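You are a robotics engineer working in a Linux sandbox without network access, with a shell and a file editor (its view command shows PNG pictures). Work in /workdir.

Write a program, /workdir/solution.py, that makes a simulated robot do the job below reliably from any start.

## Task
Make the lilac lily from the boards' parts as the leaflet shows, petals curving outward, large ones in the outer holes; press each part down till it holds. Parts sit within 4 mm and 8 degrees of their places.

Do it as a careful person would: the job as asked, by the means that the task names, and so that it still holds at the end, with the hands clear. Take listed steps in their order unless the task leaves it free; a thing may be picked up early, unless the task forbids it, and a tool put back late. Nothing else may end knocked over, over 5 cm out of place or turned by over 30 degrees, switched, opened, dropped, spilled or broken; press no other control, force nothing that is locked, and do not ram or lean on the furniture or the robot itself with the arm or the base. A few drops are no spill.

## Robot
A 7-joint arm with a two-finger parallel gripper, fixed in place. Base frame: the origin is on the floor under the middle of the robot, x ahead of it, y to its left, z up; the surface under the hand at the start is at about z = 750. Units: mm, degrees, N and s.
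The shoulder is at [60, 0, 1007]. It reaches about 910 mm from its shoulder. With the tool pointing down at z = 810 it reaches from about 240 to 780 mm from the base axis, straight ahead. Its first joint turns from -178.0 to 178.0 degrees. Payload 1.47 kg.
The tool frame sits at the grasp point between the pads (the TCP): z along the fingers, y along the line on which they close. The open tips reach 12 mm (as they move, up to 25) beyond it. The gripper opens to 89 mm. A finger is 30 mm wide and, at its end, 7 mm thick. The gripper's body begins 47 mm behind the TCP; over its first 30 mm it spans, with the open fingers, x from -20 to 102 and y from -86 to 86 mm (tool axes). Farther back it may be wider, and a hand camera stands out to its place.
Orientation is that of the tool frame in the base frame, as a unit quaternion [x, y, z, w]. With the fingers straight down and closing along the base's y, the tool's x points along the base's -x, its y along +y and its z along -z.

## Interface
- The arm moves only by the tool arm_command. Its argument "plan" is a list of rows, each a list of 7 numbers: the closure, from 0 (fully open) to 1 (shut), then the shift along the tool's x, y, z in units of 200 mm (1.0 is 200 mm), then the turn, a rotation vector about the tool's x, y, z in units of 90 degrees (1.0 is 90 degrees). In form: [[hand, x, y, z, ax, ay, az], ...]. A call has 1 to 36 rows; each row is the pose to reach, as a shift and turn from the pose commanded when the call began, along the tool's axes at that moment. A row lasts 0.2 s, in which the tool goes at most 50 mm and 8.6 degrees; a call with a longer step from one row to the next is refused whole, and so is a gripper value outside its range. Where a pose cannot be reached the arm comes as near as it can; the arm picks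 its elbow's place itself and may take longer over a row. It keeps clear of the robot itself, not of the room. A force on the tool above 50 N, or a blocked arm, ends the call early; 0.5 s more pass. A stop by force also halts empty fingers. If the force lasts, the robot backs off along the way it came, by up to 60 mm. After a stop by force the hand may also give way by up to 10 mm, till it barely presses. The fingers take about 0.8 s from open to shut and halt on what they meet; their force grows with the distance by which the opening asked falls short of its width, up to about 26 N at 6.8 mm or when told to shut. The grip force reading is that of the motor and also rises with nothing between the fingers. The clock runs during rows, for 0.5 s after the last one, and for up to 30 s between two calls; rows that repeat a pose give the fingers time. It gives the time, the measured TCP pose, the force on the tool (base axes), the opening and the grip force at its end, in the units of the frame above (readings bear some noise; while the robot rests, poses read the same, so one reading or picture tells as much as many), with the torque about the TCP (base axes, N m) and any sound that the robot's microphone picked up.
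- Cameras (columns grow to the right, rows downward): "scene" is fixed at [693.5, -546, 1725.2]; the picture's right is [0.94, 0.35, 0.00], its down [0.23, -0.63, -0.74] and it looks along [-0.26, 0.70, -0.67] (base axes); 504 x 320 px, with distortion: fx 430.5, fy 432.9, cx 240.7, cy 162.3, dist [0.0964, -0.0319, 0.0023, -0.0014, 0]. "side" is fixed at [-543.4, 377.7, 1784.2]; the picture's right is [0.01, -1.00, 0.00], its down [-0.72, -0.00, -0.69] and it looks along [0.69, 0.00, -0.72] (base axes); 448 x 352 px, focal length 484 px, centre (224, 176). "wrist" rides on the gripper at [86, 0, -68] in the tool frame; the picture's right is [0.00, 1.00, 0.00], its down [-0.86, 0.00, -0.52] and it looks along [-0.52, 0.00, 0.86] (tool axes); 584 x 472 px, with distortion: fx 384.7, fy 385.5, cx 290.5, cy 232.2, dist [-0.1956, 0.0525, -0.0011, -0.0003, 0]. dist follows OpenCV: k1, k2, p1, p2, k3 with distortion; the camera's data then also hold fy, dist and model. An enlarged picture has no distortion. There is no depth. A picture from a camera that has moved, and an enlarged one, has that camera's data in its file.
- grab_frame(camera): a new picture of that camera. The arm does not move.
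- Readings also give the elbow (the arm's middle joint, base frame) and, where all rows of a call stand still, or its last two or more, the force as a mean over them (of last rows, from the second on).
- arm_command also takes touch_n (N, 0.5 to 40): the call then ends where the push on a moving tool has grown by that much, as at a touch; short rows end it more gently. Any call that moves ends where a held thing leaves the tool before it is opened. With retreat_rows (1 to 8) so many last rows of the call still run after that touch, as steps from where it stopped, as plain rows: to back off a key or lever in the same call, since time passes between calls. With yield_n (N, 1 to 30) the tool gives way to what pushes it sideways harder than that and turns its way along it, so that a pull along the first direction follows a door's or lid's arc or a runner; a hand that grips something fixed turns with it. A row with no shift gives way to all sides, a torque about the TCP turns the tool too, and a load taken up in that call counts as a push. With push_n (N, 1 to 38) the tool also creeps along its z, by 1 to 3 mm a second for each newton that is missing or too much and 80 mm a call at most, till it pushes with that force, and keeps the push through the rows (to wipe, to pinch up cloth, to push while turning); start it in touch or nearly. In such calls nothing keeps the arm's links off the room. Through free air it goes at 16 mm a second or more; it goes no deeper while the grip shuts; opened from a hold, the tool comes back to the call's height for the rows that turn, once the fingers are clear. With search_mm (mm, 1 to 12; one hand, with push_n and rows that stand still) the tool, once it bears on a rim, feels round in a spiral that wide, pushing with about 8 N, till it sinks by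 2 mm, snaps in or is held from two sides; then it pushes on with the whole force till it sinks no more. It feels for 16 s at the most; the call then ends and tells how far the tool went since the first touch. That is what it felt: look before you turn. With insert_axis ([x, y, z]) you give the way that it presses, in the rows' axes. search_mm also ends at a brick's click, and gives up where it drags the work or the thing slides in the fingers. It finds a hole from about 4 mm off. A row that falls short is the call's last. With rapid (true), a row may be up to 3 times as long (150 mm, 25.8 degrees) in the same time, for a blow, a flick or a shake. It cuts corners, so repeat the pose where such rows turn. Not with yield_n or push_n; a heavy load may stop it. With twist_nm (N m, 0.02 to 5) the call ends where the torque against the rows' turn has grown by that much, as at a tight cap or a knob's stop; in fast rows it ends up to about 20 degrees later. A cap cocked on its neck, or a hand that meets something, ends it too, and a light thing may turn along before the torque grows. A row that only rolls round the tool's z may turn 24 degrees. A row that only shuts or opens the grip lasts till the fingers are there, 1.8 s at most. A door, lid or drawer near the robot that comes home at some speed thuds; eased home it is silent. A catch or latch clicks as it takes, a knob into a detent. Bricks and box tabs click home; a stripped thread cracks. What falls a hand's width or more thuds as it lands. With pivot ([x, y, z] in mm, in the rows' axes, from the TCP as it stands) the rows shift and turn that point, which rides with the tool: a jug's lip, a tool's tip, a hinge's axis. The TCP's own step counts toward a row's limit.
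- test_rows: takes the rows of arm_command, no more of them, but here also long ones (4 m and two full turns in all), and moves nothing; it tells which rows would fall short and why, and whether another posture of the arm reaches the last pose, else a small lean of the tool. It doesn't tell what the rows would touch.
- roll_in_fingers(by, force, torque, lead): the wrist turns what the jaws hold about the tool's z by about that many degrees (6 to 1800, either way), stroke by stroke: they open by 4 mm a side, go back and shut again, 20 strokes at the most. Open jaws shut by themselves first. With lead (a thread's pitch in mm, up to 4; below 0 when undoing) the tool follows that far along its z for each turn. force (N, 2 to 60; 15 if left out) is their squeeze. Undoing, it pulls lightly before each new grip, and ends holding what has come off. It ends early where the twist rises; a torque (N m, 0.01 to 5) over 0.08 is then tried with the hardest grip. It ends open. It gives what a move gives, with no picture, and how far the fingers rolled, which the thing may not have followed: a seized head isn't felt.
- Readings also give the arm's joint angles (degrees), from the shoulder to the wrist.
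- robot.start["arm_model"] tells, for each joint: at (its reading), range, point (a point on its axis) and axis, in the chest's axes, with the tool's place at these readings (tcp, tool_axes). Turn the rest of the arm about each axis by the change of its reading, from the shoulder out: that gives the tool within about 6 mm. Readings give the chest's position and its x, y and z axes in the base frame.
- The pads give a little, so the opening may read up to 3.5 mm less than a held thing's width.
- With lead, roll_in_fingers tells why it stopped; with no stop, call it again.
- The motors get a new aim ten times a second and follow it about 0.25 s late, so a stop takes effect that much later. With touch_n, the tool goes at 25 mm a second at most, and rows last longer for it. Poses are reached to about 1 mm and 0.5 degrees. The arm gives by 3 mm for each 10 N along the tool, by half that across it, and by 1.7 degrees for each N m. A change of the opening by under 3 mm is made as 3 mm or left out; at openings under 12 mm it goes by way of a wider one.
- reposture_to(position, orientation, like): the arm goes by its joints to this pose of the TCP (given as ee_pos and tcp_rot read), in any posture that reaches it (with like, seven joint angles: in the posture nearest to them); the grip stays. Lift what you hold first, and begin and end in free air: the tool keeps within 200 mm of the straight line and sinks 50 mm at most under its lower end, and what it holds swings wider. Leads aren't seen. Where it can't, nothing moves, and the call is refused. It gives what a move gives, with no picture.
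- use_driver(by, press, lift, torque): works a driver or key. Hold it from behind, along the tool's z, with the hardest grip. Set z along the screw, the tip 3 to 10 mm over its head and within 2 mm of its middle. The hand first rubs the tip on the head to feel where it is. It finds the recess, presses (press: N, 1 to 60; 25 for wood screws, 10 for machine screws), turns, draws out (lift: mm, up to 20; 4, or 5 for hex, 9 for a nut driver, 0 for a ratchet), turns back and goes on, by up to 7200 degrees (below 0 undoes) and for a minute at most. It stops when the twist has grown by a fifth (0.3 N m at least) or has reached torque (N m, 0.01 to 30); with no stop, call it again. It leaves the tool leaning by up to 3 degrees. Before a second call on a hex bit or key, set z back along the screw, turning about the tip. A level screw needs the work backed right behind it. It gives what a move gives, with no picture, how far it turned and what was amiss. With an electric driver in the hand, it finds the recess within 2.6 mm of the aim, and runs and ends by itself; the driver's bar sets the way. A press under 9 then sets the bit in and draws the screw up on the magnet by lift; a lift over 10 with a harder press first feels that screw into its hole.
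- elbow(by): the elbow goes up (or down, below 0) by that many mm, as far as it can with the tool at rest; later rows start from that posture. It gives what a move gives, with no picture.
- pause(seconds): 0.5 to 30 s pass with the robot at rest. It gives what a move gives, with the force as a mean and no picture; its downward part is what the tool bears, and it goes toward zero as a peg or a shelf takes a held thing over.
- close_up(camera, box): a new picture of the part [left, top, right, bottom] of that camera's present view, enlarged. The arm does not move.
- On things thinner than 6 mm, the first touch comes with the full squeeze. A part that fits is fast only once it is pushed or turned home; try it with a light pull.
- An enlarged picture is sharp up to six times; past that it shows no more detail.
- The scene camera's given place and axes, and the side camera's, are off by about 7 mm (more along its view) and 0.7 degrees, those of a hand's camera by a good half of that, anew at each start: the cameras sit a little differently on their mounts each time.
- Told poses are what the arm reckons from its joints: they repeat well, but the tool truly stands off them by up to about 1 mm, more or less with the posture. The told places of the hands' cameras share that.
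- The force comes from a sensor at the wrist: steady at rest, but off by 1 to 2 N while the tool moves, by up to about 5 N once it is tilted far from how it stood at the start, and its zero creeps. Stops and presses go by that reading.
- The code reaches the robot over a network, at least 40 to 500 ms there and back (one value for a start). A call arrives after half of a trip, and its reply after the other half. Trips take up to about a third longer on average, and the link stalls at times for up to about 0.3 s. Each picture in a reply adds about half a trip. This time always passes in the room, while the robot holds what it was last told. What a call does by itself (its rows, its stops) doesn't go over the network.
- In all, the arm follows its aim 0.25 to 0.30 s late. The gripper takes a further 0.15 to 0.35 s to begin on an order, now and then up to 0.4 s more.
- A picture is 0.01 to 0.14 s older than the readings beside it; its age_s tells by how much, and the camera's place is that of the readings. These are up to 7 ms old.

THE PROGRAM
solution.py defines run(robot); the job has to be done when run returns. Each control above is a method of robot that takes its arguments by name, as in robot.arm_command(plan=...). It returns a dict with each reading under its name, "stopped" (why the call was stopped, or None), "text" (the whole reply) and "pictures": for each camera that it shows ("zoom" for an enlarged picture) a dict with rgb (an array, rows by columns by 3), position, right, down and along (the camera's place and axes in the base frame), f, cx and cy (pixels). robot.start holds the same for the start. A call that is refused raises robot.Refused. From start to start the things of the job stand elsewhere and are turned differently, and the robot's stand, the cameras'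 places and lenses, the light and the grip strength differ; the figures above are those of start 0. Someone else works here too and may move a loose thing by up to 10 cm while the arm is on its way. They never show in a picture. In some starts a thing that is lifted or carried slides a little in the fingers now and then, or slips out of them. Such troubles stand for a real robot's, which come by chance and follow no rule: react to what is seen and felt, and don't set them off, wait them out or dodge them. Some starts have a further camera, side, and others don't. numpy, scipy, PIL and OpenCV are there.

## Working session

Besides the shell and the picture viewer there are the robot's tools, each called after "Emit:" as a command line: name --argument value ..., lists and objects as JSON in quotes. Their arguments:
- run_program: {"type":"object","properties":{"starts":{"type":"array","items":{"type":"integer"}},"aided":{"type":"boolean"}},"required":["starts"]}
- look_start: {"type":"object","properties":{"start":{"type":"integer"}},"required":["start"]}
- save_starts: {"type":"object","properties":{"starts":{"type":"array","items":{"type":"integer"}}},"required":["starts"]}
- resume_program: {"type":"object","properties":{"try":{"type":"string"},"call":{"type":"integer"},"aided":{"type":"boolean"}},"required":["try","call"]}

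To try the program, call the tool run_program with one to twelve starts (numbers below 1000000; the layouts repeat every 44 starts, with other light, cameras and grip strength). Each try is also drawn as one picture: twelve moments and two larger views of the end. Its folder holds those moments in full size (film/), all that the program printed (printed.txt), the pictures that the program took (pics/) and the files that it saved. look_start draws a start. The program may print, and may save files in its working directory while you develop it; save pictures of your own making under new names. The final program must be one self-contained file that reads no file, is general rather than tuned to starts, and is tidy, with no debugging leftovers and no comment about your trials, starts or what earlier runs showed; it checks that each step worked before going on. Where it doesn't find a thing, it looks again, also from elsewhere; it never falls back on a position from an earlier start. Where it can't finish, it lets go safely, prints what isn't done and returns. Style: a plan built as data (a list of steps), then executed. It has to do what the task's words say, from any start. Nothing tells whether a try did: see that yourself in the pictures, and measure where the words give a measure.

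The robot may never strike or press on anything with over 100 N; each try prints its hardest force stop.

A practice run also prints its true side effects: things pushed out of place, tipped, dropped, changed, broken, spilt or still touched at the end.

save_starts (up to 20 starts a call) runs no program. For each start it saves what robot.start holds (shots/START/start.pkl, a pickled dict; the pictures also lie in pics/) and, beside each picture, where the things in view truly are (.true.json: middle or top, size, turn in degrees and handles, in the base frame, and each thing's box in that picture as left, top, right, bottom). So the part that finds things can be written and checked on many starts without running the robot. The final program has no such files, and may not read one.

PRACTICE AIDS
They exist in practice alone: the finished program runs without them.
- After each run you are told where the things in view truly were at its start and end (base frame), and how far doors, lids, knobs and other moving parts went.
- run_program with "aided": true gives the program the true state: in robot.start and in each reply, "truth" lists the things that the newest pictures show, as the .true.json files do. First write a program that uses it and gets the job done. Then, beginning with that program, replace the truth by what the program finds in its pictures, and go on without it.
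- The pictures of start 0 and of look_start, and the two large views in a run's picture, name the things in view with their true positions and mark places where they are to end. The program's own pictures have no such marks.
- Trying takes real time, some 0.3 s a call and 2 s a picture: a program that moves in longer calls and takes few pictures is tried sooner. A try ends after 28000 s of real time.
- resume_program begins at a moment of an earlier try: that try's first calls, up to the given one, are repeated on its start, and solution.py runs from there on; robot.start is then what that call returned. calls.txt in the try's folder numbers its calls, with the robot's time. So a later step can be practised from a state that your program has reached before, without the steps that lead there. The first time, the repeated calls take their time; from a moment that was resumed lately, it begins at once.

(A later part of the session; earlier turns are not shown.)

```bash
cd /workdir && cat src/10_geometry.py src/20_shapes.py src/25_kinds.py
```

```text
"""Builds the chenille lily: stem, leaf pair, calyx, large petals, small petals, stamens.

Every thing is found by fitting its shape to the wrist camera's pictures. A part that cannot go
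home in the grip that it can be picked up with is first stood up elsewhere and gripped anew.
Poses are 4 x 4 matrices in the base frame; units are mm, degrees and N.
"""
from collections import namedtuple
from functools import lru_cache
from itertools import product

import cv2
import numpy as np
from scipy.spatial import cKDTree
from scipy.spatial.transform import Rotation

# ---------------------------------------------------------------- geometry

TABLE = 750.0
X, Y, Z = np.eye(3)


def length(v):
    return np.linalg.norm(v, axis=-1)


def unit(v):
    return np.asarray(v, float) / (length(v)[..., None] + 1e-12)


def spin(axis, degrees):
    """The turn about axis 0, 1 or 2; an array of angles gives an array of poses."""
    a = np.radians(np.asarray(degrees, float))
    i, j = (axis + 1) % 3, (axis + 2) % 3
    pose = np.zeros(a.shape + (4, 4))
    pose[..., axis, axis] = pose[..., 3, 3] = 1
    pose[..., i, i] = pose[..., j, j] = np.cos(a)
    pose[..., j, i] = np.sin(a)
    pose[..., i, j] = -pose[..., j, i]
    return pose


def shift(offset):
    return frame(np.eye(3), offset)


def frame(axes, origin=(0, 0, 0)):
    pose = np.eye(4)
    pose[:3, :3], pose[:3, 3] = axes, origin
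    return pose


def twist(motion):
    """The pose for a shift (first three numbers) and a rotation vector (last three)."""
    return frame(Rotation.from_rotvec(motion[3:6], degrees=True).as_matrix(), motion[:3])


def untwist(pose):
    return np.r_[pose[:3, 3], Rotation.from_matrix(pose[:3, :3]).as_rotvec(degrees=True)]


def about(point, motion):
    return shift(point) @ motion @ shift(-np.asarray(point))


def aligning(a, b):
    """The least turn that takes direction a to direction b."""
    axis = np.cross(a, b) + 1e-9 * X
    return twist(np.r_[0, 0, 0, unit(axis) * between(a, b)])


def between(a, b):
    return np.degrees(np.arccos(np.clip((unit(a) * unit(b)).sum(-1), -1, 1)))


def turn_between(a, b):
    trace = (a[..., :3, :3] * b[..., :3, :3]).sum((-1, -2))
    return np.degrees(np.arccos(np.clip((trace - 1) / 2, -1, 1)))


def heading(v):
    return np.degrees(np.arctan2(v[..., 1], v[..., 0]))


def wrap(degrees, period=360):
    return (degrees + period / 2) % period - period / 2


def apply(pose, points):
    return np.asarray(points) @ pose[:3, :3].T + pose[:3, 3]


inverse = np.linalg.inv

# ---------------------------------------------------------------- the robot's shape

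SHOULDER = np.array([60.0, 0, 1007])
UPPER_ARM = np.array([52.5, 0, 293])
FOREARM = np.array([-77.5, 0, 342.5])
HAND = np.array([-76, 0, 246.8])
JOINT_LOW = np.array([-130, -55, -110, 32, -172, -78, -172])
JOINT_HIGH = np.array([160, 105, 110, 162, 172, 145, 172])
OPEN = 88.8
CAMERA = shift([86.5, 0, -68]) @ spin(1, -31.1) @ spin(2, 90)


def forward(q):
    """The tool's pose, the elbow and the wrist for joint angles q, or for an array of them."""
    q = np.moveaxis(np.asarray(q, float), -1, 0)
    elbow = shift(SHOULDER) @ spin(2, q[0]) @ spin(1, q[1]) @ spin(2, q[2]) @ shift(UPPER_ARM)
    wrist = elbow @ spin(1, q[3]) @ shift(FOREARM)
    tool = wrist @ spin(2, q[4]) @ spin(1, q[5]) @ shift(HAND) @ spin(2, q[6] + 180)
    return tool, elbow[..., :3, 3], wrist[..., :3, 3]


def postures(tool):
    """Joint angles that reach a pose, sampled over the last joint."""
    q7 = np.arange(-164.0, 165, 2)
    hand = tool @ spin(2, -180 - q7)
    reach = tool[:3, 3] - hand[:, :3, :3] @ HAND - SHOULDER
    bend = (length(reach) ** 2 - UPPER_ARM @ UPPER_ARM - FOREARM @ FOREARM) / (
        2 * length(UPPER_ARM) * length(FOREARM))
    q7, hand, reach, bend = (a[abs(bend) < 1] for a in (q7, hand, reach, bend))
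    if not len(q7):
        return np.zeros((0, 7))
    q4 = np.degrees(np.arccos(bend)) + between(UPPER_ARM, FOREARM)
    in_forearm = spin(1, -q4)[:, :3, :3] @ UPPER_ARM + FOREARM
    in_hand = np.einsum("nji,nj->ni", hand[:, :3, :3], reach)
    cosine = in_forearm[:, 2] / np.hypot(in_hand[:, 0], in_hand[:, 2])
    found = []
    for wrist_side in (1, -1):
        q6 = wrap(np.degrees(wrist_side * np.arccos(cosine.clip(-1, 1))
                             - np.arctan2(in_hand[:, 0], in_hand[:, 2])))
        q5 = wrap(heading(in_forearm)
                  - heading(np.einsum("nij,nj->ni", spin(1, q6)[:, :3, :3], in_hand)))
        upper = hand @ spin(1, -q6) @ spin(2, -q5) @ spin(1, -q4)
        for side in (1, -1):
            q1, q2 = heading(side * upper[:, :3, 2]), side * between(upper[:, :3, 2], Z)
            q3 = heading(side * upper[:, 2, :2] * [-1, 1])
            found.append(np.c_[q1, q2, q3, q4, q5, q6, q7][abs(cosine) < 1])
    q = np.vstack(found)
    return q[((q > JOINT_LOW) & (q < JOINT_HIGH)).all(1)]


def awkwardness(q):
    """A cost that is low with the elbow up and the joints well inside their ranges."""
    room = np.minimum(q - JOINT_LOW, JOINT_HIGH - q)
    return 0.5 * abs(q[..., 2]) + 0.1 * abs(q[..., 4]) + np.maximum(0, 18 - room).sum(-1)


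def track(q, goal):
    """The joint angles that a straight move from q to the goal ends in, or None."""
    for _ in range(25):
        poses = forward(q + 0.01 * np.eye(8, 7, -1))[0]
        error = untwist(inverse(poses[0]) @ goal) / [17, 17, 17, 1, 1, 1]
        if length(error) < 0.03:
            return q if ((q > JOINT_LOW) & (q < JOINT_HIGH)).all() else None
        change = inverse(poses[0]) @ poses[1:] * 100
        slope = np.c_[change[:, :3, 3] / 17, np.degrees(change[:, [2, 0, 1], [1, 2, 0]])]
        step = slope @ np.linalg.solve(slope.T @ slope + 1e-4 * np.eye(6), error)
        q = q + step * min(1, 8 / abs(step).max())
    return None


def tip_depth(opening):
    return np.sqrt(55 ** 2 - (opening / 2 - 8.2) ** 2) - 30.2


def hand_boxes(opening):
    """The +y half of the hand as boxes in the tool frame, each with the room that it is given."""
    y, z = opening / 2, tip_depth(opening)
    boxes = np.array([
        [-15, y, z - 38, 15, y + 6.5, z, 0],                  # pad
        [-8, y + 6, z - 42, 8, y + 13.5, z - 7, 0],           # finger
        [-14, y + 2, z - 75, 14, y + 20, z - 40, 1],          # knuckles
        [-12, y + 2, z - 75, 12, y + 28, z - 51, 1],
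        [-7, 20, z - 98, 7, 0.8 * y + 55, z - 60, 2],         # outer link
        [-26, -50, -80, 26, 50, -47, 3],                      # body
        [-37, -52, -160, 37, 52, -80, 6],
        [-57, -17, -125, 0, 17, -80, 6],                      # plug
        [72, -17, -85, 101, 17, -57, 4],                      # camera
        [0, -17, -125, 114, 17, -76, 4]])
    return boxes[:, :3], boxes[:, 3:6], boxes[:, 6]


def hand_corners(opening):
    """The corners of the hand's boxes, by side and box; the last four of each are toward +x."""
    low, high, _ = hand_boxes(opening)
    half = np.array([list(product(*zip(a - [2, 0.5, 2], b + 2))) for a, b in zip(low, high)])
    return np.array([half, half * [1, -1, 1]])


def arm_balls(q):
    """Balls (x, y, z, radius) that cover the arm."""
    tool, elbow, wrist = forward(q)
    chain = np.c_[[apply(tool, -170 * Z), apply(tool, -245 * Z), wrist, elbow, SHOULDER, SHOULDER / 2],
                  [58, 62, 75, 105, 105, 130]]
    return np.linspace(chain[:-1], chain[1:], 10).reshape(-1, 4)

# ---------------------------------------------------------------- shapes

class Shape:
    """A body made of convex pieces, with points all over its skin and holes in its top."""

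    def __init__(self):
        self.corners = np.zeros((0, 3))
        self.pieces = []
        self.skin = np.zeros((0, 3))
        self.holes = np.zeros((0, 3))

    def add(self, grid, skin):
        index = len(self.corners) + np.arange(grid.size // 3).reshape(grid.shape[:-1])
        self.corners = np.vstack([self.corners, grid.reshape(-1, 3)])
        skin = np.vstack([self.skin, skin.reshape(-1, 3)])
        self.skin = skin[np.unique(np.round(skin / 2.5), axis=0, return_index=True)[1]]
        self.middle = self.skin.mean(0)
        return index

    def box(self, low, high, spacing=4):
        ticks = [np.linspace(a, b, int((b - a) / spacing) + 2) for a, b in zip(low, high)]
        grid = np.stack(np.meshgrid(*ticks), -1).reshape(-1, 3)
        outside = (grid == high).any(1) | (grid == low)[:, :2].any(1)
        corners = np.array(list(product(*map(np.linspace, low, high, (5, 5, 2)))))
        self.pieces.append(self.add(corners, grid[outside]))
        return self

    def turned(self, profile, sides=16):
        """A body of revolution about z from (radius, height) pairs."""
        def rings(radius, height, count):
            a = np.arange(count) * 2 * np.pi / count
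            return np.stack([np.outer(radius, np.cos(a)), np.outer(radius, np.sin(a)),
                             np.outer(height, np.ones(count))], -1)

        radius, height = np.array(profile, float).T
        capped = np.c_[np.r_[0, radius, 0], np.r_[height[0], height, height[-1]]]
        fine = np.vstack([np.linspace(a, b, int(length(b - a) / 4) + 2)
                          for a, b in zip(capped, capped[1:])])
        index = self.add(rings(radius * 2 / (1 + np.cos(np.pi / sides)), height, sides),
                         rings(*fine.T, sides))
        self.pieces += [index[k:k + 2].ravel() for k in range(len(radius) - 1)]
        return self

    def blade(self, blade, yaw=0):
        """A curved, cupped blade with round edges that grows upward and toward +y."""
        spine, normal = blade_spine(blade)
        width, across = np.array(blade.widths), np.linspace(-1, 1, 5)
        cup = blade.cup[0] * width + blade.cup[1] * width ** 2 / 10
        sheet = (spine[:, None] + np.outer(width, across)[..., None] * X
                 + np.outer(cup, across ** 2)[..., None] * normal[:, None])
        a = np.arange(8)[:, None] * np.pi / 4
        pile = 1.04 * blade.pile * (np.cos(a) * X + np.sin(a) * normal[:, None, None])
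        grid = apply(spin(2, yaw), sheet[:, :, None] + pile)
        index = self.add(grid, np.vstack([grid, (grid[1:] + grid[:-1]) / 2])[:, :, ::2])
        self.pieces += [index[k:k + 2, j:j + 2].ravel()
                        for k in range(len(width) - 1) for j in range(4)]
        return self

    def drilled(self, holes):
        self.holes = np.array(holes, float)
        return self

    def sample(self, count):
        """So many points, spread evenly over the skin."""
        chosen, distance = [], length(self.skin - self.middle)
        for _ in range(count):
            chosen.append(self.skin[distance.argmax()])
            reach = length(self.skin - chosen[-1])
            distance = np.minimum(distance, reach) if len(chosen) > 1 else reach
        return np.array(chosen)


Blade = namedtuple("Blade", "root length bend pile cup widths")


def blade_spine(blade):
    """Points along a blade's middle line, and the normals of its inner face there."""
    t = np.linspace(0, 1, 2 * len(blade.widths) - 1)
    lean = np.radians(np.polyval(blade.bend, t))
    steps = np.c_[0 * t, np.sin(lean), np.cos(lean)][1::2] * blade.length / (len(blade.widths) - 1)
    spine = np.cumsum(np.vstack([np.r_[0, blade.root], steps]), 0)
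    return spine, np.c_[0 * t, -np.cos(lean), np.sin(lean)][::2]


LARGE_BLADE = Blade((-0.57, 22.23), 89.97, (66.87, 20.77, 23.71), 2.36, (0.31, 0.03),
                    (1.7, 5.7, 9.1, 11.9, 14.3, 15.5, 15.9, 16.2, 16.1, 14.8, 12.3, 8.0, 1.3))
SMALL_BLADE = Blade((-0.1, 23.6), 76.23, (83.29, -13.64, 9.53), 2.45, (0.36, -0.04),
                    (1.7, 4.2, 6.4, 8.1, 9.8, 10.7, 10.9, 11.0, 11.0, 10.0, 8.4, 5.3, 0.8))
LEAF_BLADE = Blade((7.49, 4.0), 63.16, (44.64, 7.47, 59.24), 2.5, (0, 0.29),
                   (0, 2.9, 4.7, 6.4, 7.9, 8.6, 8.9, 9.0, 8.9, 8.0, 6.6, 4.3, 0.6))
PEG = [(1.9, 0), (2.7, 1), (2.7, 9), (2.7, 18.6), (3.9, 19.2), (3.9, 21.2), (2.7, 22)]


# ---------------------------------------------------------------- the things of the job

def lilac(view):
    r, g, b = view.channels
    return (r + b > 2.22 * g + 4) & (b > 0.93 * r)


def green(view):
    r, g, b = view.channels
    return (r + b < 1.58 * g - 2) & (r < 0.87 * g)


def wood(view):
    r, g, b = view.channels
    return (r - b > 0.34 * g + 3) & (r > 1.06 * g) & (r < 1.8 * g)


def greyness(view):
    """The brightness of pixels that have no colour, else 0."""
    r, g, b = view.channels
    return g * ((abs(r - b) < 0.29 * g) & (abs(r + b - 2 * g) < 0.2 * g))


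def pale(view):
    return greyness(view) > np.clip(1.8 * np.percentile(view.channels[1], 15), 65, 110)


def white(view):
    """Slender things that are grey or white and brighter than the table around them, or lilac."""
    grey, size = greyness(view), int(40 * view.scale)
    ground = cv2.morphologyEx(grey, cv2.MORPH_OPEN, np.ones((size | 1, size | 1)))
    found = ((grey > 1.2 * ground + 5) & (grey > 45) | lilac(view)).astype(np.uint8)
    brush = cv2.getStructuringElement(cv2.MORPH_ELLIPSE, (size // 14 | 3,) * 2)
    return cv2.morphologyEx(cv2.medianBlur(found, 3), cv2.MORPH_CLOSE, brush)


def ring(radius, first, height):
    return [apply(spin(2, first + yaw), [radius, 0, height]) for yaw in (0, 120, 240)]


def board():
    return Shape().box((-120, -75, 6), (120, 75, 8), 5)


# How far a thing may be from where it is thought to be: shifts, turns, squash.
LOOSE = (15, 15, 15, 20, 20, 20, 0)
FLAT = (15, 15, 0.1, 0.05, 0.05, 10, 0)
SETTLED = (0.3, 0.3, 0.2, 0.02, 0.02, 0.5, 0)
NUDGED = (1, 1, 1, 3, 3, 3, 0)
IN_HAND = (1, 0.7, 2, 3, 3, 3, 0.03)

# likely: the share of its outline that has to match for a thing to count as seen.
Kind = namedtuple("Kind", "name colour shape freedom likely", defaults=[0.45])
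HOLDER = Kind("holder", pale, Shape().turned([(55, 10), (55, 15), (54, 16), (13, 16), (13, 50)], 64)
              .drilled([(0, 0, 47.5)]), FLAT)
PETAL_BOARD = Kind("petal board", wood, board().box((-87, 3, 8), (87, 27, 26))
                   .box((-87, -57, 8), (87, -33, 26))
                   .drilled(list(product((-75, 0, 75), (15, -45), [24.5]))), FLAT)
STEM_BOARD = Kind("stem board", wood, board().box((-97, 23, 8), (-73, 47, 36))
                  .box((58, -52, 8), (82, -28, 26)).box((32, 35, 8), (38, 41, 24))
                  .box((-13, -38, 8), (-7, -32, 24))
                  .drilled([(-85, 35, 34.5), (70, -40, 24.5)]), FLAT)
STEM = Kind("stem", green, Shape().turned([(3, 0), (3, 25), (3, 53), (6, 59), (6, 75), (3, 75.1),
                                           (3, 95), (3, 115), (3, 139), (2.2, 140)]), LOOSE)
LEAVES = Kind("leaf pair", green, Shape().turned([(7, 0), (7, 10), (7, 20)], 24)
              .blade(LEAF_BLADE, 90).blade(LEAF_BLADE, -90).drilled([(0, 0, 18.5)]), LOOSE)
CALYX = Kind("calyx", green, Shape().turned([(7.5, 0), (7.5, 10), (23, 18), (23, 38)], 40)
             .drilled(ring(16.5, 90, 36.5) + ring(10.5, 30, 36.5) + [(0, 0, 36.5)]), LOOSE)
LARGE = Kind("large petal", lilac, Shape().turned(PEG).blade(LARGE_BLADE), LOOSE)
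SMALL = Kind("small petal", lilac, Shape().turned(PEG).blade(SMALL_BLADE), LOOSE)
STAMENS = Kind("stamen bunch", white,
               Shape().turned(PEG + [(3, 40), (3, 56), (9.5, 92), (10, 100), (8, 104)]), LOOSE, 0.3)


class Thing:
    """One thing of a kind. Between the fingers of `tool` it is squashed to `scale`."""

    def __init__(self, kind, pose, tool=np.eye(4), scale=1.0):
        self.kind, self.pose, self.tool, self.scale = kind, pose, tool, scale

    def follow(self, tool):
        self.pose, self.tool = tool @ inverse(self.tool) @ self.pose, tool

    @property
    def squash(self):
        return self.tool @ np.diag([1, self.scale, 1, 1]) @ inverse(self.tool)

    @property
    def placing(self):
        return self.squash @ self.pose

    @property
    def foot(self):
        """The pose of its lower end, which a squash may shift and lean."""
        placing = self.placing
        return frame((aligning(self.pose[:3, 2], placing[:3, 2]) @ self.pose)[:3, :3], placing[:3, 3])

    @property
    def middle(self):
        return apply(self.pose, self.kind.shape.middle)

    @property
    def skin(self):
        return apply(self.placing, self.kind.shape.skin)
```

```bash
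cd /workdir && cat src/30_vision.py
```

```text
# ---------------------------------------------------------------- vision

HOLE_PATCH = np.array([(x, y, 0) for x, y in product(np.linspace(-5.5, 5.5, 15), repeat=2)
                       if np.hypot(x, y) < 5.7])


class View:
    """An undistorted picture of a spot. `mount` is the correction of its camera's place."""

    def __init__(self, picture, mount, spot):
        self.rgb = cv2.GaussianBlur(picture["rgb"].astype(np.float32), (0, 0), 0.7)
        self.channels = cv2.split(self.rgb)
        self.size = np.array(self.rgb.shape[1::-1])
        self.focus, self.centre = picture["f"], np.array([picture["cx"], picture["cy"]]) - 0.5
        self.told, self.mount = camera_pose(picture), mount
        self.distance = length(spot - self.pose[:3, 3])
        self.scale = self.focus / self.distance
        self.masks, self.fields = {}, {}
        self.hidden, self.hides_held = np.zeros((2, *self.rgb.shape[:2]), np.uint8)

    def mark_hand(self, tool, corners):
        """Notes what the hand hides. Of a finger beyond a held part, only one face can hide that."""
        eye = apply(inverse(tool), self.pose[:3, 3])
        for box in corners.reshape(-1, 8, 3):
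            beyond = (box[:, 1] > max(0, eye[1] - 5)).all() or (box[:, 1] < min(0, eye[1] + 5)).all()
            face = slice(4, 8) if eye[0] > 0 else slice(4)
            self.hidden |= self.paint(apply(tool, box), [slice(8)])
            self.hides_held |= self.paint(apply(tool, box), [face if beyond else slice(8)])

    def mark_balls(self, balls):
        """Notes what is hidden by those balls that are in front of the spot."""
        for pixel, depth, ball in zip(*self.project(balls[:, :3]), balls):
            if ball[3] < depth and length(ball[:3] - self.pose[:3, 3]) < self.distance:
                for image in (self.hidden, self.hides_held):
                    cv2.circle(image, pixel.astype(int).tolist(), int(ball[3] * self.focus / depth), 1, -1)

    @property
    def pose(self):
        return self.told @ self.mount

    def project(self, points):
        """Pixels and depths of points of the base frame."""
        pose = self.pose
        seen = (points - pose[:3, 3]) @ pose[:3, :3]
        depth = np.maximum(seen[..., 2], 10)
        return seen[..., :2] / depth[..., None] * self.focus + self.centre, depth

    def read(self, image, pixels):
        column, row = np.moveaxis(np.round(pixels).astype(int).clip(0, self.size - 1), -1, 0)
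        return image[row, column]

    def shows(self, pixels, blind=None):
        inside = ((pixels > 5) & (pixels < self.size - 6)).all(-1)
        return inside & (self.read(self.hidden if blind is None else blind, pixels) == 0)

    def paint(self, corners, pieces):
        image = np.zeros(self.rgb.shape[:2], np.uint8)
        pixels = np.round(self.project(corners)[0] * 16).astype(np.int32)
        for piece in pieces:
            cv2.fillConvexPoly(image, cv2.convexHull(pixels[piece]), 1, 8, 4)
        return image

    def silhouette(self, thing):
        return self.paint(apply(thing.placing, thing.kind.shape.corners), thing.kind.shape.pieces)

    def mask(self, colour):
        if colour not in self.masks:
            self.masks[colour] = cv2.medianBlur(colour(self).astype(np.uint8), 3)
        return self.masks[colour]

    def field(self, colour):
        """The distance from each pixel to the colour, and its slopes."""
        if colour not in self.fields:
            mask = self.mask(colour)
            outside, inside = (cv2.distanceTransform(m, cv2.DIST_L2, 5).clip(0, 999)
                               for m in (1 - mask, mask))
            distance = cv2.GaussianBlur(outside - inside, (0, 0), 1)
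            self.fields[colour] = np.dstack([distance, *np.gradient(distance)[::-1]])
        return self.fields[colour]

    def blind_to(self, thing, others, held):
        """Where the outline of a thing cannot be told from the fingers or from other things."""
        blind = np.zeros_like(self.hidden)
        depth = self.project(thing.middle)[1]
        for other in others:
            hides = other.kind.freedom is LOOSE and self.project(other.middle)[1] < depth
            if other is not thing and (hides or other.kind.colour is thing.kind.colour):
                blind |= self.silhouette(other)
        blind = cv2.dilate(blind, None, iterations=int(1.5 * self.focus / depth) + 1)
        return blind | (self.hides_held if held else self.hidden)

    def edge_offsets(self, thing, blind, reach):
        """Outline pixels with their depths and normals, and how far outside them the edge is."""
        pixels, depths = self.project(apply(thing.placing, thing.kind.shape.corners))
        scale = self.focus / depths.mean()
        points, normals = [np.zeros((0, 2))], [np.zeros((0, 2))]
        for line in cv2.findContours(self.silhouette(thing), cv2.RETR_LIST, cv2.CHAIN_APPROX_NONE)[0]:
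            if len(line) > 20:
                index = np.arange(0, len(line), int(np.clip(2 * scale, 2, 12)))
                near = line[(index + np.arange(-3, 4)[:, None]) % len(line), 0]
                points.append(near[2:5].mean(0))
                normals.append(unit((near[-1] - near[0])[:, ::-1] * [-1, 1]))
        points, normals = np.vstack(points), np.vstack(normals)
        shown = self.shows(points, blind)
        points, normals = points[shown], normals[shown]
        if not len(points):
            return np.zeros((0, 6))
        span = int(min(reach * scale, 80)) + 6
        steps = np.arange(-span, span + 1)
        grid = (points[:, None] + normals[:, None] * steps[:, None]).astype(np.float32)
        inside = self.read(self.mask(thing.kind.colour), grid) > 0
        leaves = inside[:, 3:-5] & ~inside[:, 4:-4]
        nearest = np.where(leaves, abs(steps[4:-4] - 0.5), np.inf).argmin(1)[:, None]
        window = nearest + np.arange(1, 6)
        contrast = length(np.diff(cv2.remap(self.rgb, grid, None, cv2.INTER_LINEAR), axis=1))
        weight = np.take_along_axis(contrast, window, 1) ** 4 + 1e-9
        offsets = (weight * (steps[window] + 0.5)).sum(1) / weight.sum(1)
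        return np.c_[points, depths[cKDTree(pixels).query(points)[1]], normals,
                     np.where(leaves.any(1), offsets, np.nan)]

    def hole_offsets(self, thing, blind):
        """The same for the dark middles of a thing's holes, along columns and along rows."""
        holes = thing.kind.shape.holes
        pixels, depths = self.project(apply(thing.placing, holes))
        patches = self.project(apply(thing.placing, holes[:, None] + HOLE_PATCH))[0]
        shown = self.shows(patches, blind).all(1)
        if not shown.any() or between(thing.pose[:3, 2], self.pose[:3, 3] - thing.middle) > 62:
            return np.zeros((0, 6))
        light = cv2.remap(self.rgb, patches.astype(np.float32), None, cv2.INTER_LINEAR).sum(2) + 1
        dark = np.maximum(0, 0.65 - light / np.percentile(light, 85, axis=1)[:, None]) + 1e-9
        offsets = (dark[..., None] * patches).sum(1) / dark.sum(1)[:, None] - pixels
        offsets[dark.mean(1) < 0.03] = np.nan
        return np.vstack([np.c_[pixels, depths, 0 * pixels + way, offsets @ way][shown]
                          for way in np.eye(2)])

    def evidence(self, thing, blind, reach):
        """Points of a thing, which are on its outline, and which way, how far and how surely they are off."""
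        edges, holes = self.edge_offsets(thing, blind, reach), self.hole_offsets(thing, blind)
        rows = np.vstack([edges, np.repeat(holes, 12 if thing.kind.freedom is FLAT else 2, 0)])
        rays, depths, normals = (rows[:, :2] - self.centre) / self.focus, rows[:, 2], rows[:, 3:5]
        points = apply(self.pose, np.c_[rays, np.ones(len(rays))] * depths[:, None])
        ways = np.c_[normals, -(normals * rays).sum(1)] @ self.pose[:3, :3].T
        pixel = depths / self.focus
        return points, np.arange(len(rows)) < len(edges), ways, rows[:, 5] * pixel, 0.5 + 0.7 * pixel


def camera_pose(picture):
    axes = Rotation.from_matrix(np.c_[picture["right"], picture["down"], picture["along"]])
    return frame(axes.as_matrix(), picture["position"])


def leverage(pose, points, ways):
    """How far points go along their ways for each shift and turn in the frame of a pose."""
    return np.c_[ways @ pose[:3, :3], np.radians(np.cross(points - pose[:3, 3], ways)) @ pose[:3, :3]]


class Fit:
    """Moves things, as one body, until their outlines and holes match the views.

    For a held thing, `pads` is the frame in which it can shift and turn.
    """

    def __init__(self, things, views, others=(), freedom=None, pads=None):
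        self.things, self.pads = things, pads
        self.sights = [(thing, view, view.blind_to(thing, others, held=pads is not None))
                       for thing in things for view in views]
        self.stiffness = 1 / (np.r_[freedom or things[0].kind.freedom, 0.08] + 1e-5) ** 2
        self.motion = np.zeros(8)
        self.match = 0.0

    @property
    def pivot(self):
        return shift(self.things[0].middle) if self.pads is None else self.pads

    def equations(self, reach, mounts=()):
        """Normal equations in the body's shift, turn, squash and swell, and the mounts' shifts and turns."""
        matrix = np.diag(np.r_[self.stiffness, np.zeros(6 * len(mounts))])
        vector = np.r_[-self.stiffness * self.motion, np.zeros(6 * len(mounts))]
        matched, total, pivot = 0, 10, self.pivot
        for thing, view, blind in self.sights:
            points, on_outline, ways, offsets, noise = view.evidence(thing, blind, reach)
            offsets = np.nan_to_num(offsets, nan=1e6) - on_outline * self.motion[7]
            _, across, _, middle = thing.tool[:3].T
            slopes = np.column_stack([
                leverage(pivot, apply(inverse(thing.squash), points), ways @ thing.squash[:3, :3]),
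                (ways @ across) * ((points - middle) @ across), on_outline,
                *(-leverage(view.pose, points, ways) * (mount is view.mount) for mount in mounts)])
            weights = 1 / (noise * (1 + (offsets / (0.4 * noise + 0.4 * reach)) ** 2)) ** 2
            matrix += slopes.T * weights @ slopes
            vector += slopes.T * weights @ offsets
            matched, total = matched + (abs(offsets) < noise).sum(), total + len(offsets)
        self.match = matched / total
        return matrix, vector

    def step(self, motion):
        self.motion += motion
        change = self.pivot @ twist(motion) @ inverse(self.pivot)
        for thing in self.things:
            thing.pose = change @ thing.pose
            thing.scale = min(1, thing.scale * np.exp(motion[6]))

    def solve(self, reach=6):
        """Returns the share of the visible outline that matches."""
        for span in [*np.geomspace(reach, 1, int(4 + reach / 2)), 1]:
            matrix, vector = self.equations(span)
            self.step(np.linalg.solve(matrix[:8, :8], vector[:8]))
        return self.match


def best_fit(thing, poses, views, others, reach=6, **how):
    """Fits a thing from one pose after another till it matches well; keeps the best, returns its match."""
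    best, others = (-1, thing), [other for other in others if other is not thing]
    for pose in poses:
        trial = Thing(thing.kind, pose, thing.tool, thing.scale)
        match = Fit([trial], views, others, **how).solve(reach)
        if match > best[0] + 0.03:
            best = (match, trial)
        if match > thing.kind.likely + 0.25:
            break
    thing.pose, thing.scale = best[1].pose, best[1].scale
    return best[0]


def calibrate(cameras, things, views, reach):
    """Fits the cameras' mounts together with all the things, and corrects them in place."""
    fits, mounts = [Fit([thing], views, things) for thing in things], [c.mount for c in cameras]
    stiffness = 1 / np.concatenate([camera.doubt for camera in cameras]) ** 2
    for span in np.geomspace(reach, 1, 8):
        total, pull = np.diag(stiffness), -stiffness * np.concatenate([*map(untwist, mounts)])
        parts = []
        for fit in fits:
            matrix, vector = fit.equations(span, mounts)
            parts.append(np.linalg.solve(matrix[:8, :8], np.c_[matrix[:8, 8:], vector[:8]]))
            total += matrix[8:, 8:] - matrix[8:, :8] @ parts[-1][:, :-1]
            pull += vector[8:] - matrix[8:, :8] @ parts[-1][:, -1]
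        motions = np.linalg.solve(total, pull)
        for mount, motion in zip(mounts, motions.reshape(-1, 6)):
            mount[:] = mount @ twist(motion)
        for fit, part in zip(fits, parts):
            fit.step(part[:, -1] - part[:, :-1] @ motions)


def aim_roughly(mount, boards, views):
    """Turns a mount until the boards, and not their surroundings, cover the wood in its views."""
    views = [view for view in views if view.mount is mount]
    grid = np.array(list(product(range(-136, 137, 8), range(-92, 93, 8), [8])))
    points = np.array([apply(board.pose, grid) for board in boards])

    def cover(turn):
        mount[:] = turn
        return (coloured_share(views, wood, points)[0] @ board_pattern(*grid.T[:2])).sum()

    mount[:] = max((spin(0, a) @ spin(1, b) for a, b in product(np.arange(-2.6, 2.7, 0.2), repeat=2)),
                   key=cover)


def coloured_share(views, colour, points):
    """For each point, the share of the views showing it that see the colour there, and their number."""
    hits = count = 0
    for view in views:
        pixels = view.project(points)[0]
        shown = view.shows(pixels)
        hits, count = hits + shown * view.read(view.mask(colour), pixels), count + shown
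    return hits / np.maximum(count, 1), count


def find_patch(views, colour, height, pattern, yaws, allowed):
    """The pose on the table at which a pattern (above 0: the colour, below 0: not it) fits best."""
    grid = np.stack(np.meshgrid(np.arange(-100.0, 1100, 4), np.arange(-900.0, 900, 4),
                                [TABLE + height], indexing="ij"), -1)[:, :, 0]
    share, count = coloured_share(views, colour, grid)
    permitted = allowed(grid)
    local = grid[:101, :101] - grid[50, 50]
    best = (0, None)
    for yaw in yaws:
        weights = pattern(*np.moveaxis(apply(spin(2, -yaw), local)[..., :2], -1, 0))
        score = permitted
        for image, zone in ((share, weights > 0), ((count > 0) - share, weights < 0)):
            score = score * cv2.filter2D(image, -1, zone / zone.sum(), borderType=cv2.BORDER_CONSTANT)
        if score.max() > best[0]:
            spot = grid[np.unravel_index(score.argmax(), score.shape)] - height * Z
            best = (score.max(), shift(spot) @ spin(2, yaw))
    return best


def guesses(kind, views, turns, spots, keep):
    """Draws many poses into the kind's colour at once; returns the best distinct ones as things."""
    points = kind.shape.sample(36) - kind.shape.middle
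    for softness in np.geomspace(12, 1.5, 20):
        arms = points @ turns.transpose(0, 2, 1)
        matrix, vector, cost = 0.5 * np.eye(6), 0, 0
        for view in views:
            pixels, depths = view.project(arms + spots[:, None])
            field, shown = view.read(view.field(kind.colour), pixels), view.shows(pixels)
            misses = np.maximum(field[..., 0] * depths / view.focus, 0) * shown
            inward = -(field[..., 1:] * (pixels - view.centre)).sum(-1) / view.focus
            ways = np.dstack([field[..., 1:], inward]) @ view.pose[:3, :3].T
            slopes = np.dstack([ways, np.cross(arms, ways) / 30])
            weighted = slopes.transpose(0, 2, 1) * ((misses > 0) / (1 + (misses / softness) ** 2))[:, None]
            matrix, vector = matrix + weighted @ slopes, vector - weighted @ misses[..., None]
            cost = cost + (np.minimum(misses, 4) + 0.7 * ~shown).mean(1)
        motion = 1.3 * np.linalg.solve(matrix, vector)[..., 0]
        order = cost.argsort()[:max(60, int(0.92 * len(cost)))]
        spots = (spots + motion[:, :3])[order]
        turns = (Rotation.from_rotvec(motion[:, 3:] / 30).as_matrix() @ turns)[order]
    found = []
    for turn, spot in zip(turns, spots):
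        thing = Thing(kind, frame(turn, spot) @ shift(-kind.shape.middle))
        if len(found) < keep and not any(alike(thing, other) for other in found):
            found.append(thing)
    return found


def alike(a, b):
    same_axis = between(a.pose[:3, 2], b.pose[:3, 2]) < 30
    return same_axis and cKDTree(a.skin).query(b.skin[::9])[0].max() < 10


def recognise(kinds, views, spot, others):
    """The thing of one of these kinds that best explains what is at a spot, and its match."""
    best = (0, None)
    turns = Rotation.random(260, random_state=1).as_matrix()
    for kind in kinds:
        anchors = np.resize(kind.shape.sample(13) - kind.shape.middle, (260, 3, 1))
        for thing in guesses(kind, views, turns, spot - 0.5 * (turns @ anchors)[..., 0], 5):
            match = Fit([thing], views, others).solve()
            if kind is CALYX:
                match, thing = best_yaw(thing, views, others)
            if match > best[0] and supported(thing, others):
                best = (match, thing)
    return best


def supported(thing, others):
    height = thing.skin[:, 2].min() - TABLE
    gap = cKDTree(np.vstack([other.skin for other in others])).query(thing.skin)[0].min()
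    return height > -6 and min(height, gap) < 6


def best_yaw(calyx, views, others):
    turned = [Thing(CALYX, calyx.pose @ spin(2, yaw)) for yaw in range(0, 120, 20)]
    return max(((Fit([thing], views, others).solve(2), thing) for thing in turned),
               key=lambda option: option[0])


def discover(wanted, views, centre, radius, known):
    """Finds things of the wanted kinds, all of one colour, near a spot and apart from known ones."""
    wanted, found, colour, likely = list(wanted), [], wanted[0].colour, wanted[0].likely
    across = np.arange(-radius, radius, 4.0)
    cells = np.stack(np.meshgrid(centre[0] + across, centre[1] + across,
                                 np.arange(TABLE + 3, centre[2] + 110, 4)), -1).reshape(-1, 3)
    cells = cells[length((cells - centre)[:, :2]) < np.where(cells[:, 2] < TABLE + 130, radius, 90)]
    share, count = coloured_share(views, colour, cells)
    cells = cells[(share > 0.74) & (count >= max(2, 0.6 * len(views)))]

    def apart(points, thing, distance):
        return cKDTree(thing.skin).query(points, distance_upper_bound=distance + 1)[0] > distance

    for thing in known:
        if thing.kind.colour is colour:
            cells = cells[apart(cells, thing, 10)]
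    untried, options = cells, []
    for _ in range(8 + 5 * len(wanted)):
        options.sort(key=lambda option: option[0])
        if options and options[-1][0] > likely + (0.27 if len(untried) > 6 else 0.05):
            thing = options.pop()[1]
            found.append(thing)
            wanted.remove(thing.kind)
            untried = untried[apart(untried, thing, 10)]
            options = [(Fit([other], views, known + found).solve(3), other) for _, other in options
                       if other.kind in wanted and apart(other.skin, thing, 4).mean() > 0.7]
        elif wanted and len(untried) > 6:
            seeds = untried[::len(untried) // 500 + 1]
            seed = seeds[cKDTree(untried).query_ball_point(seeds, 22, return_length=True).argmax()]
            match, thing = recognise(dict.fromkeys(wanted), views, seed, known + found)
            untried = untried[length(untried - seed) > 22]
            if match > likely - 0.05 and all(apart(thing.skin, other, 3).mean() > 0.7
                                             for other in known + found if other.kind.colour is colour):
                options.append((match, thing))
                untried = untried[apart(untried, thing, 5)]
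    return found
```

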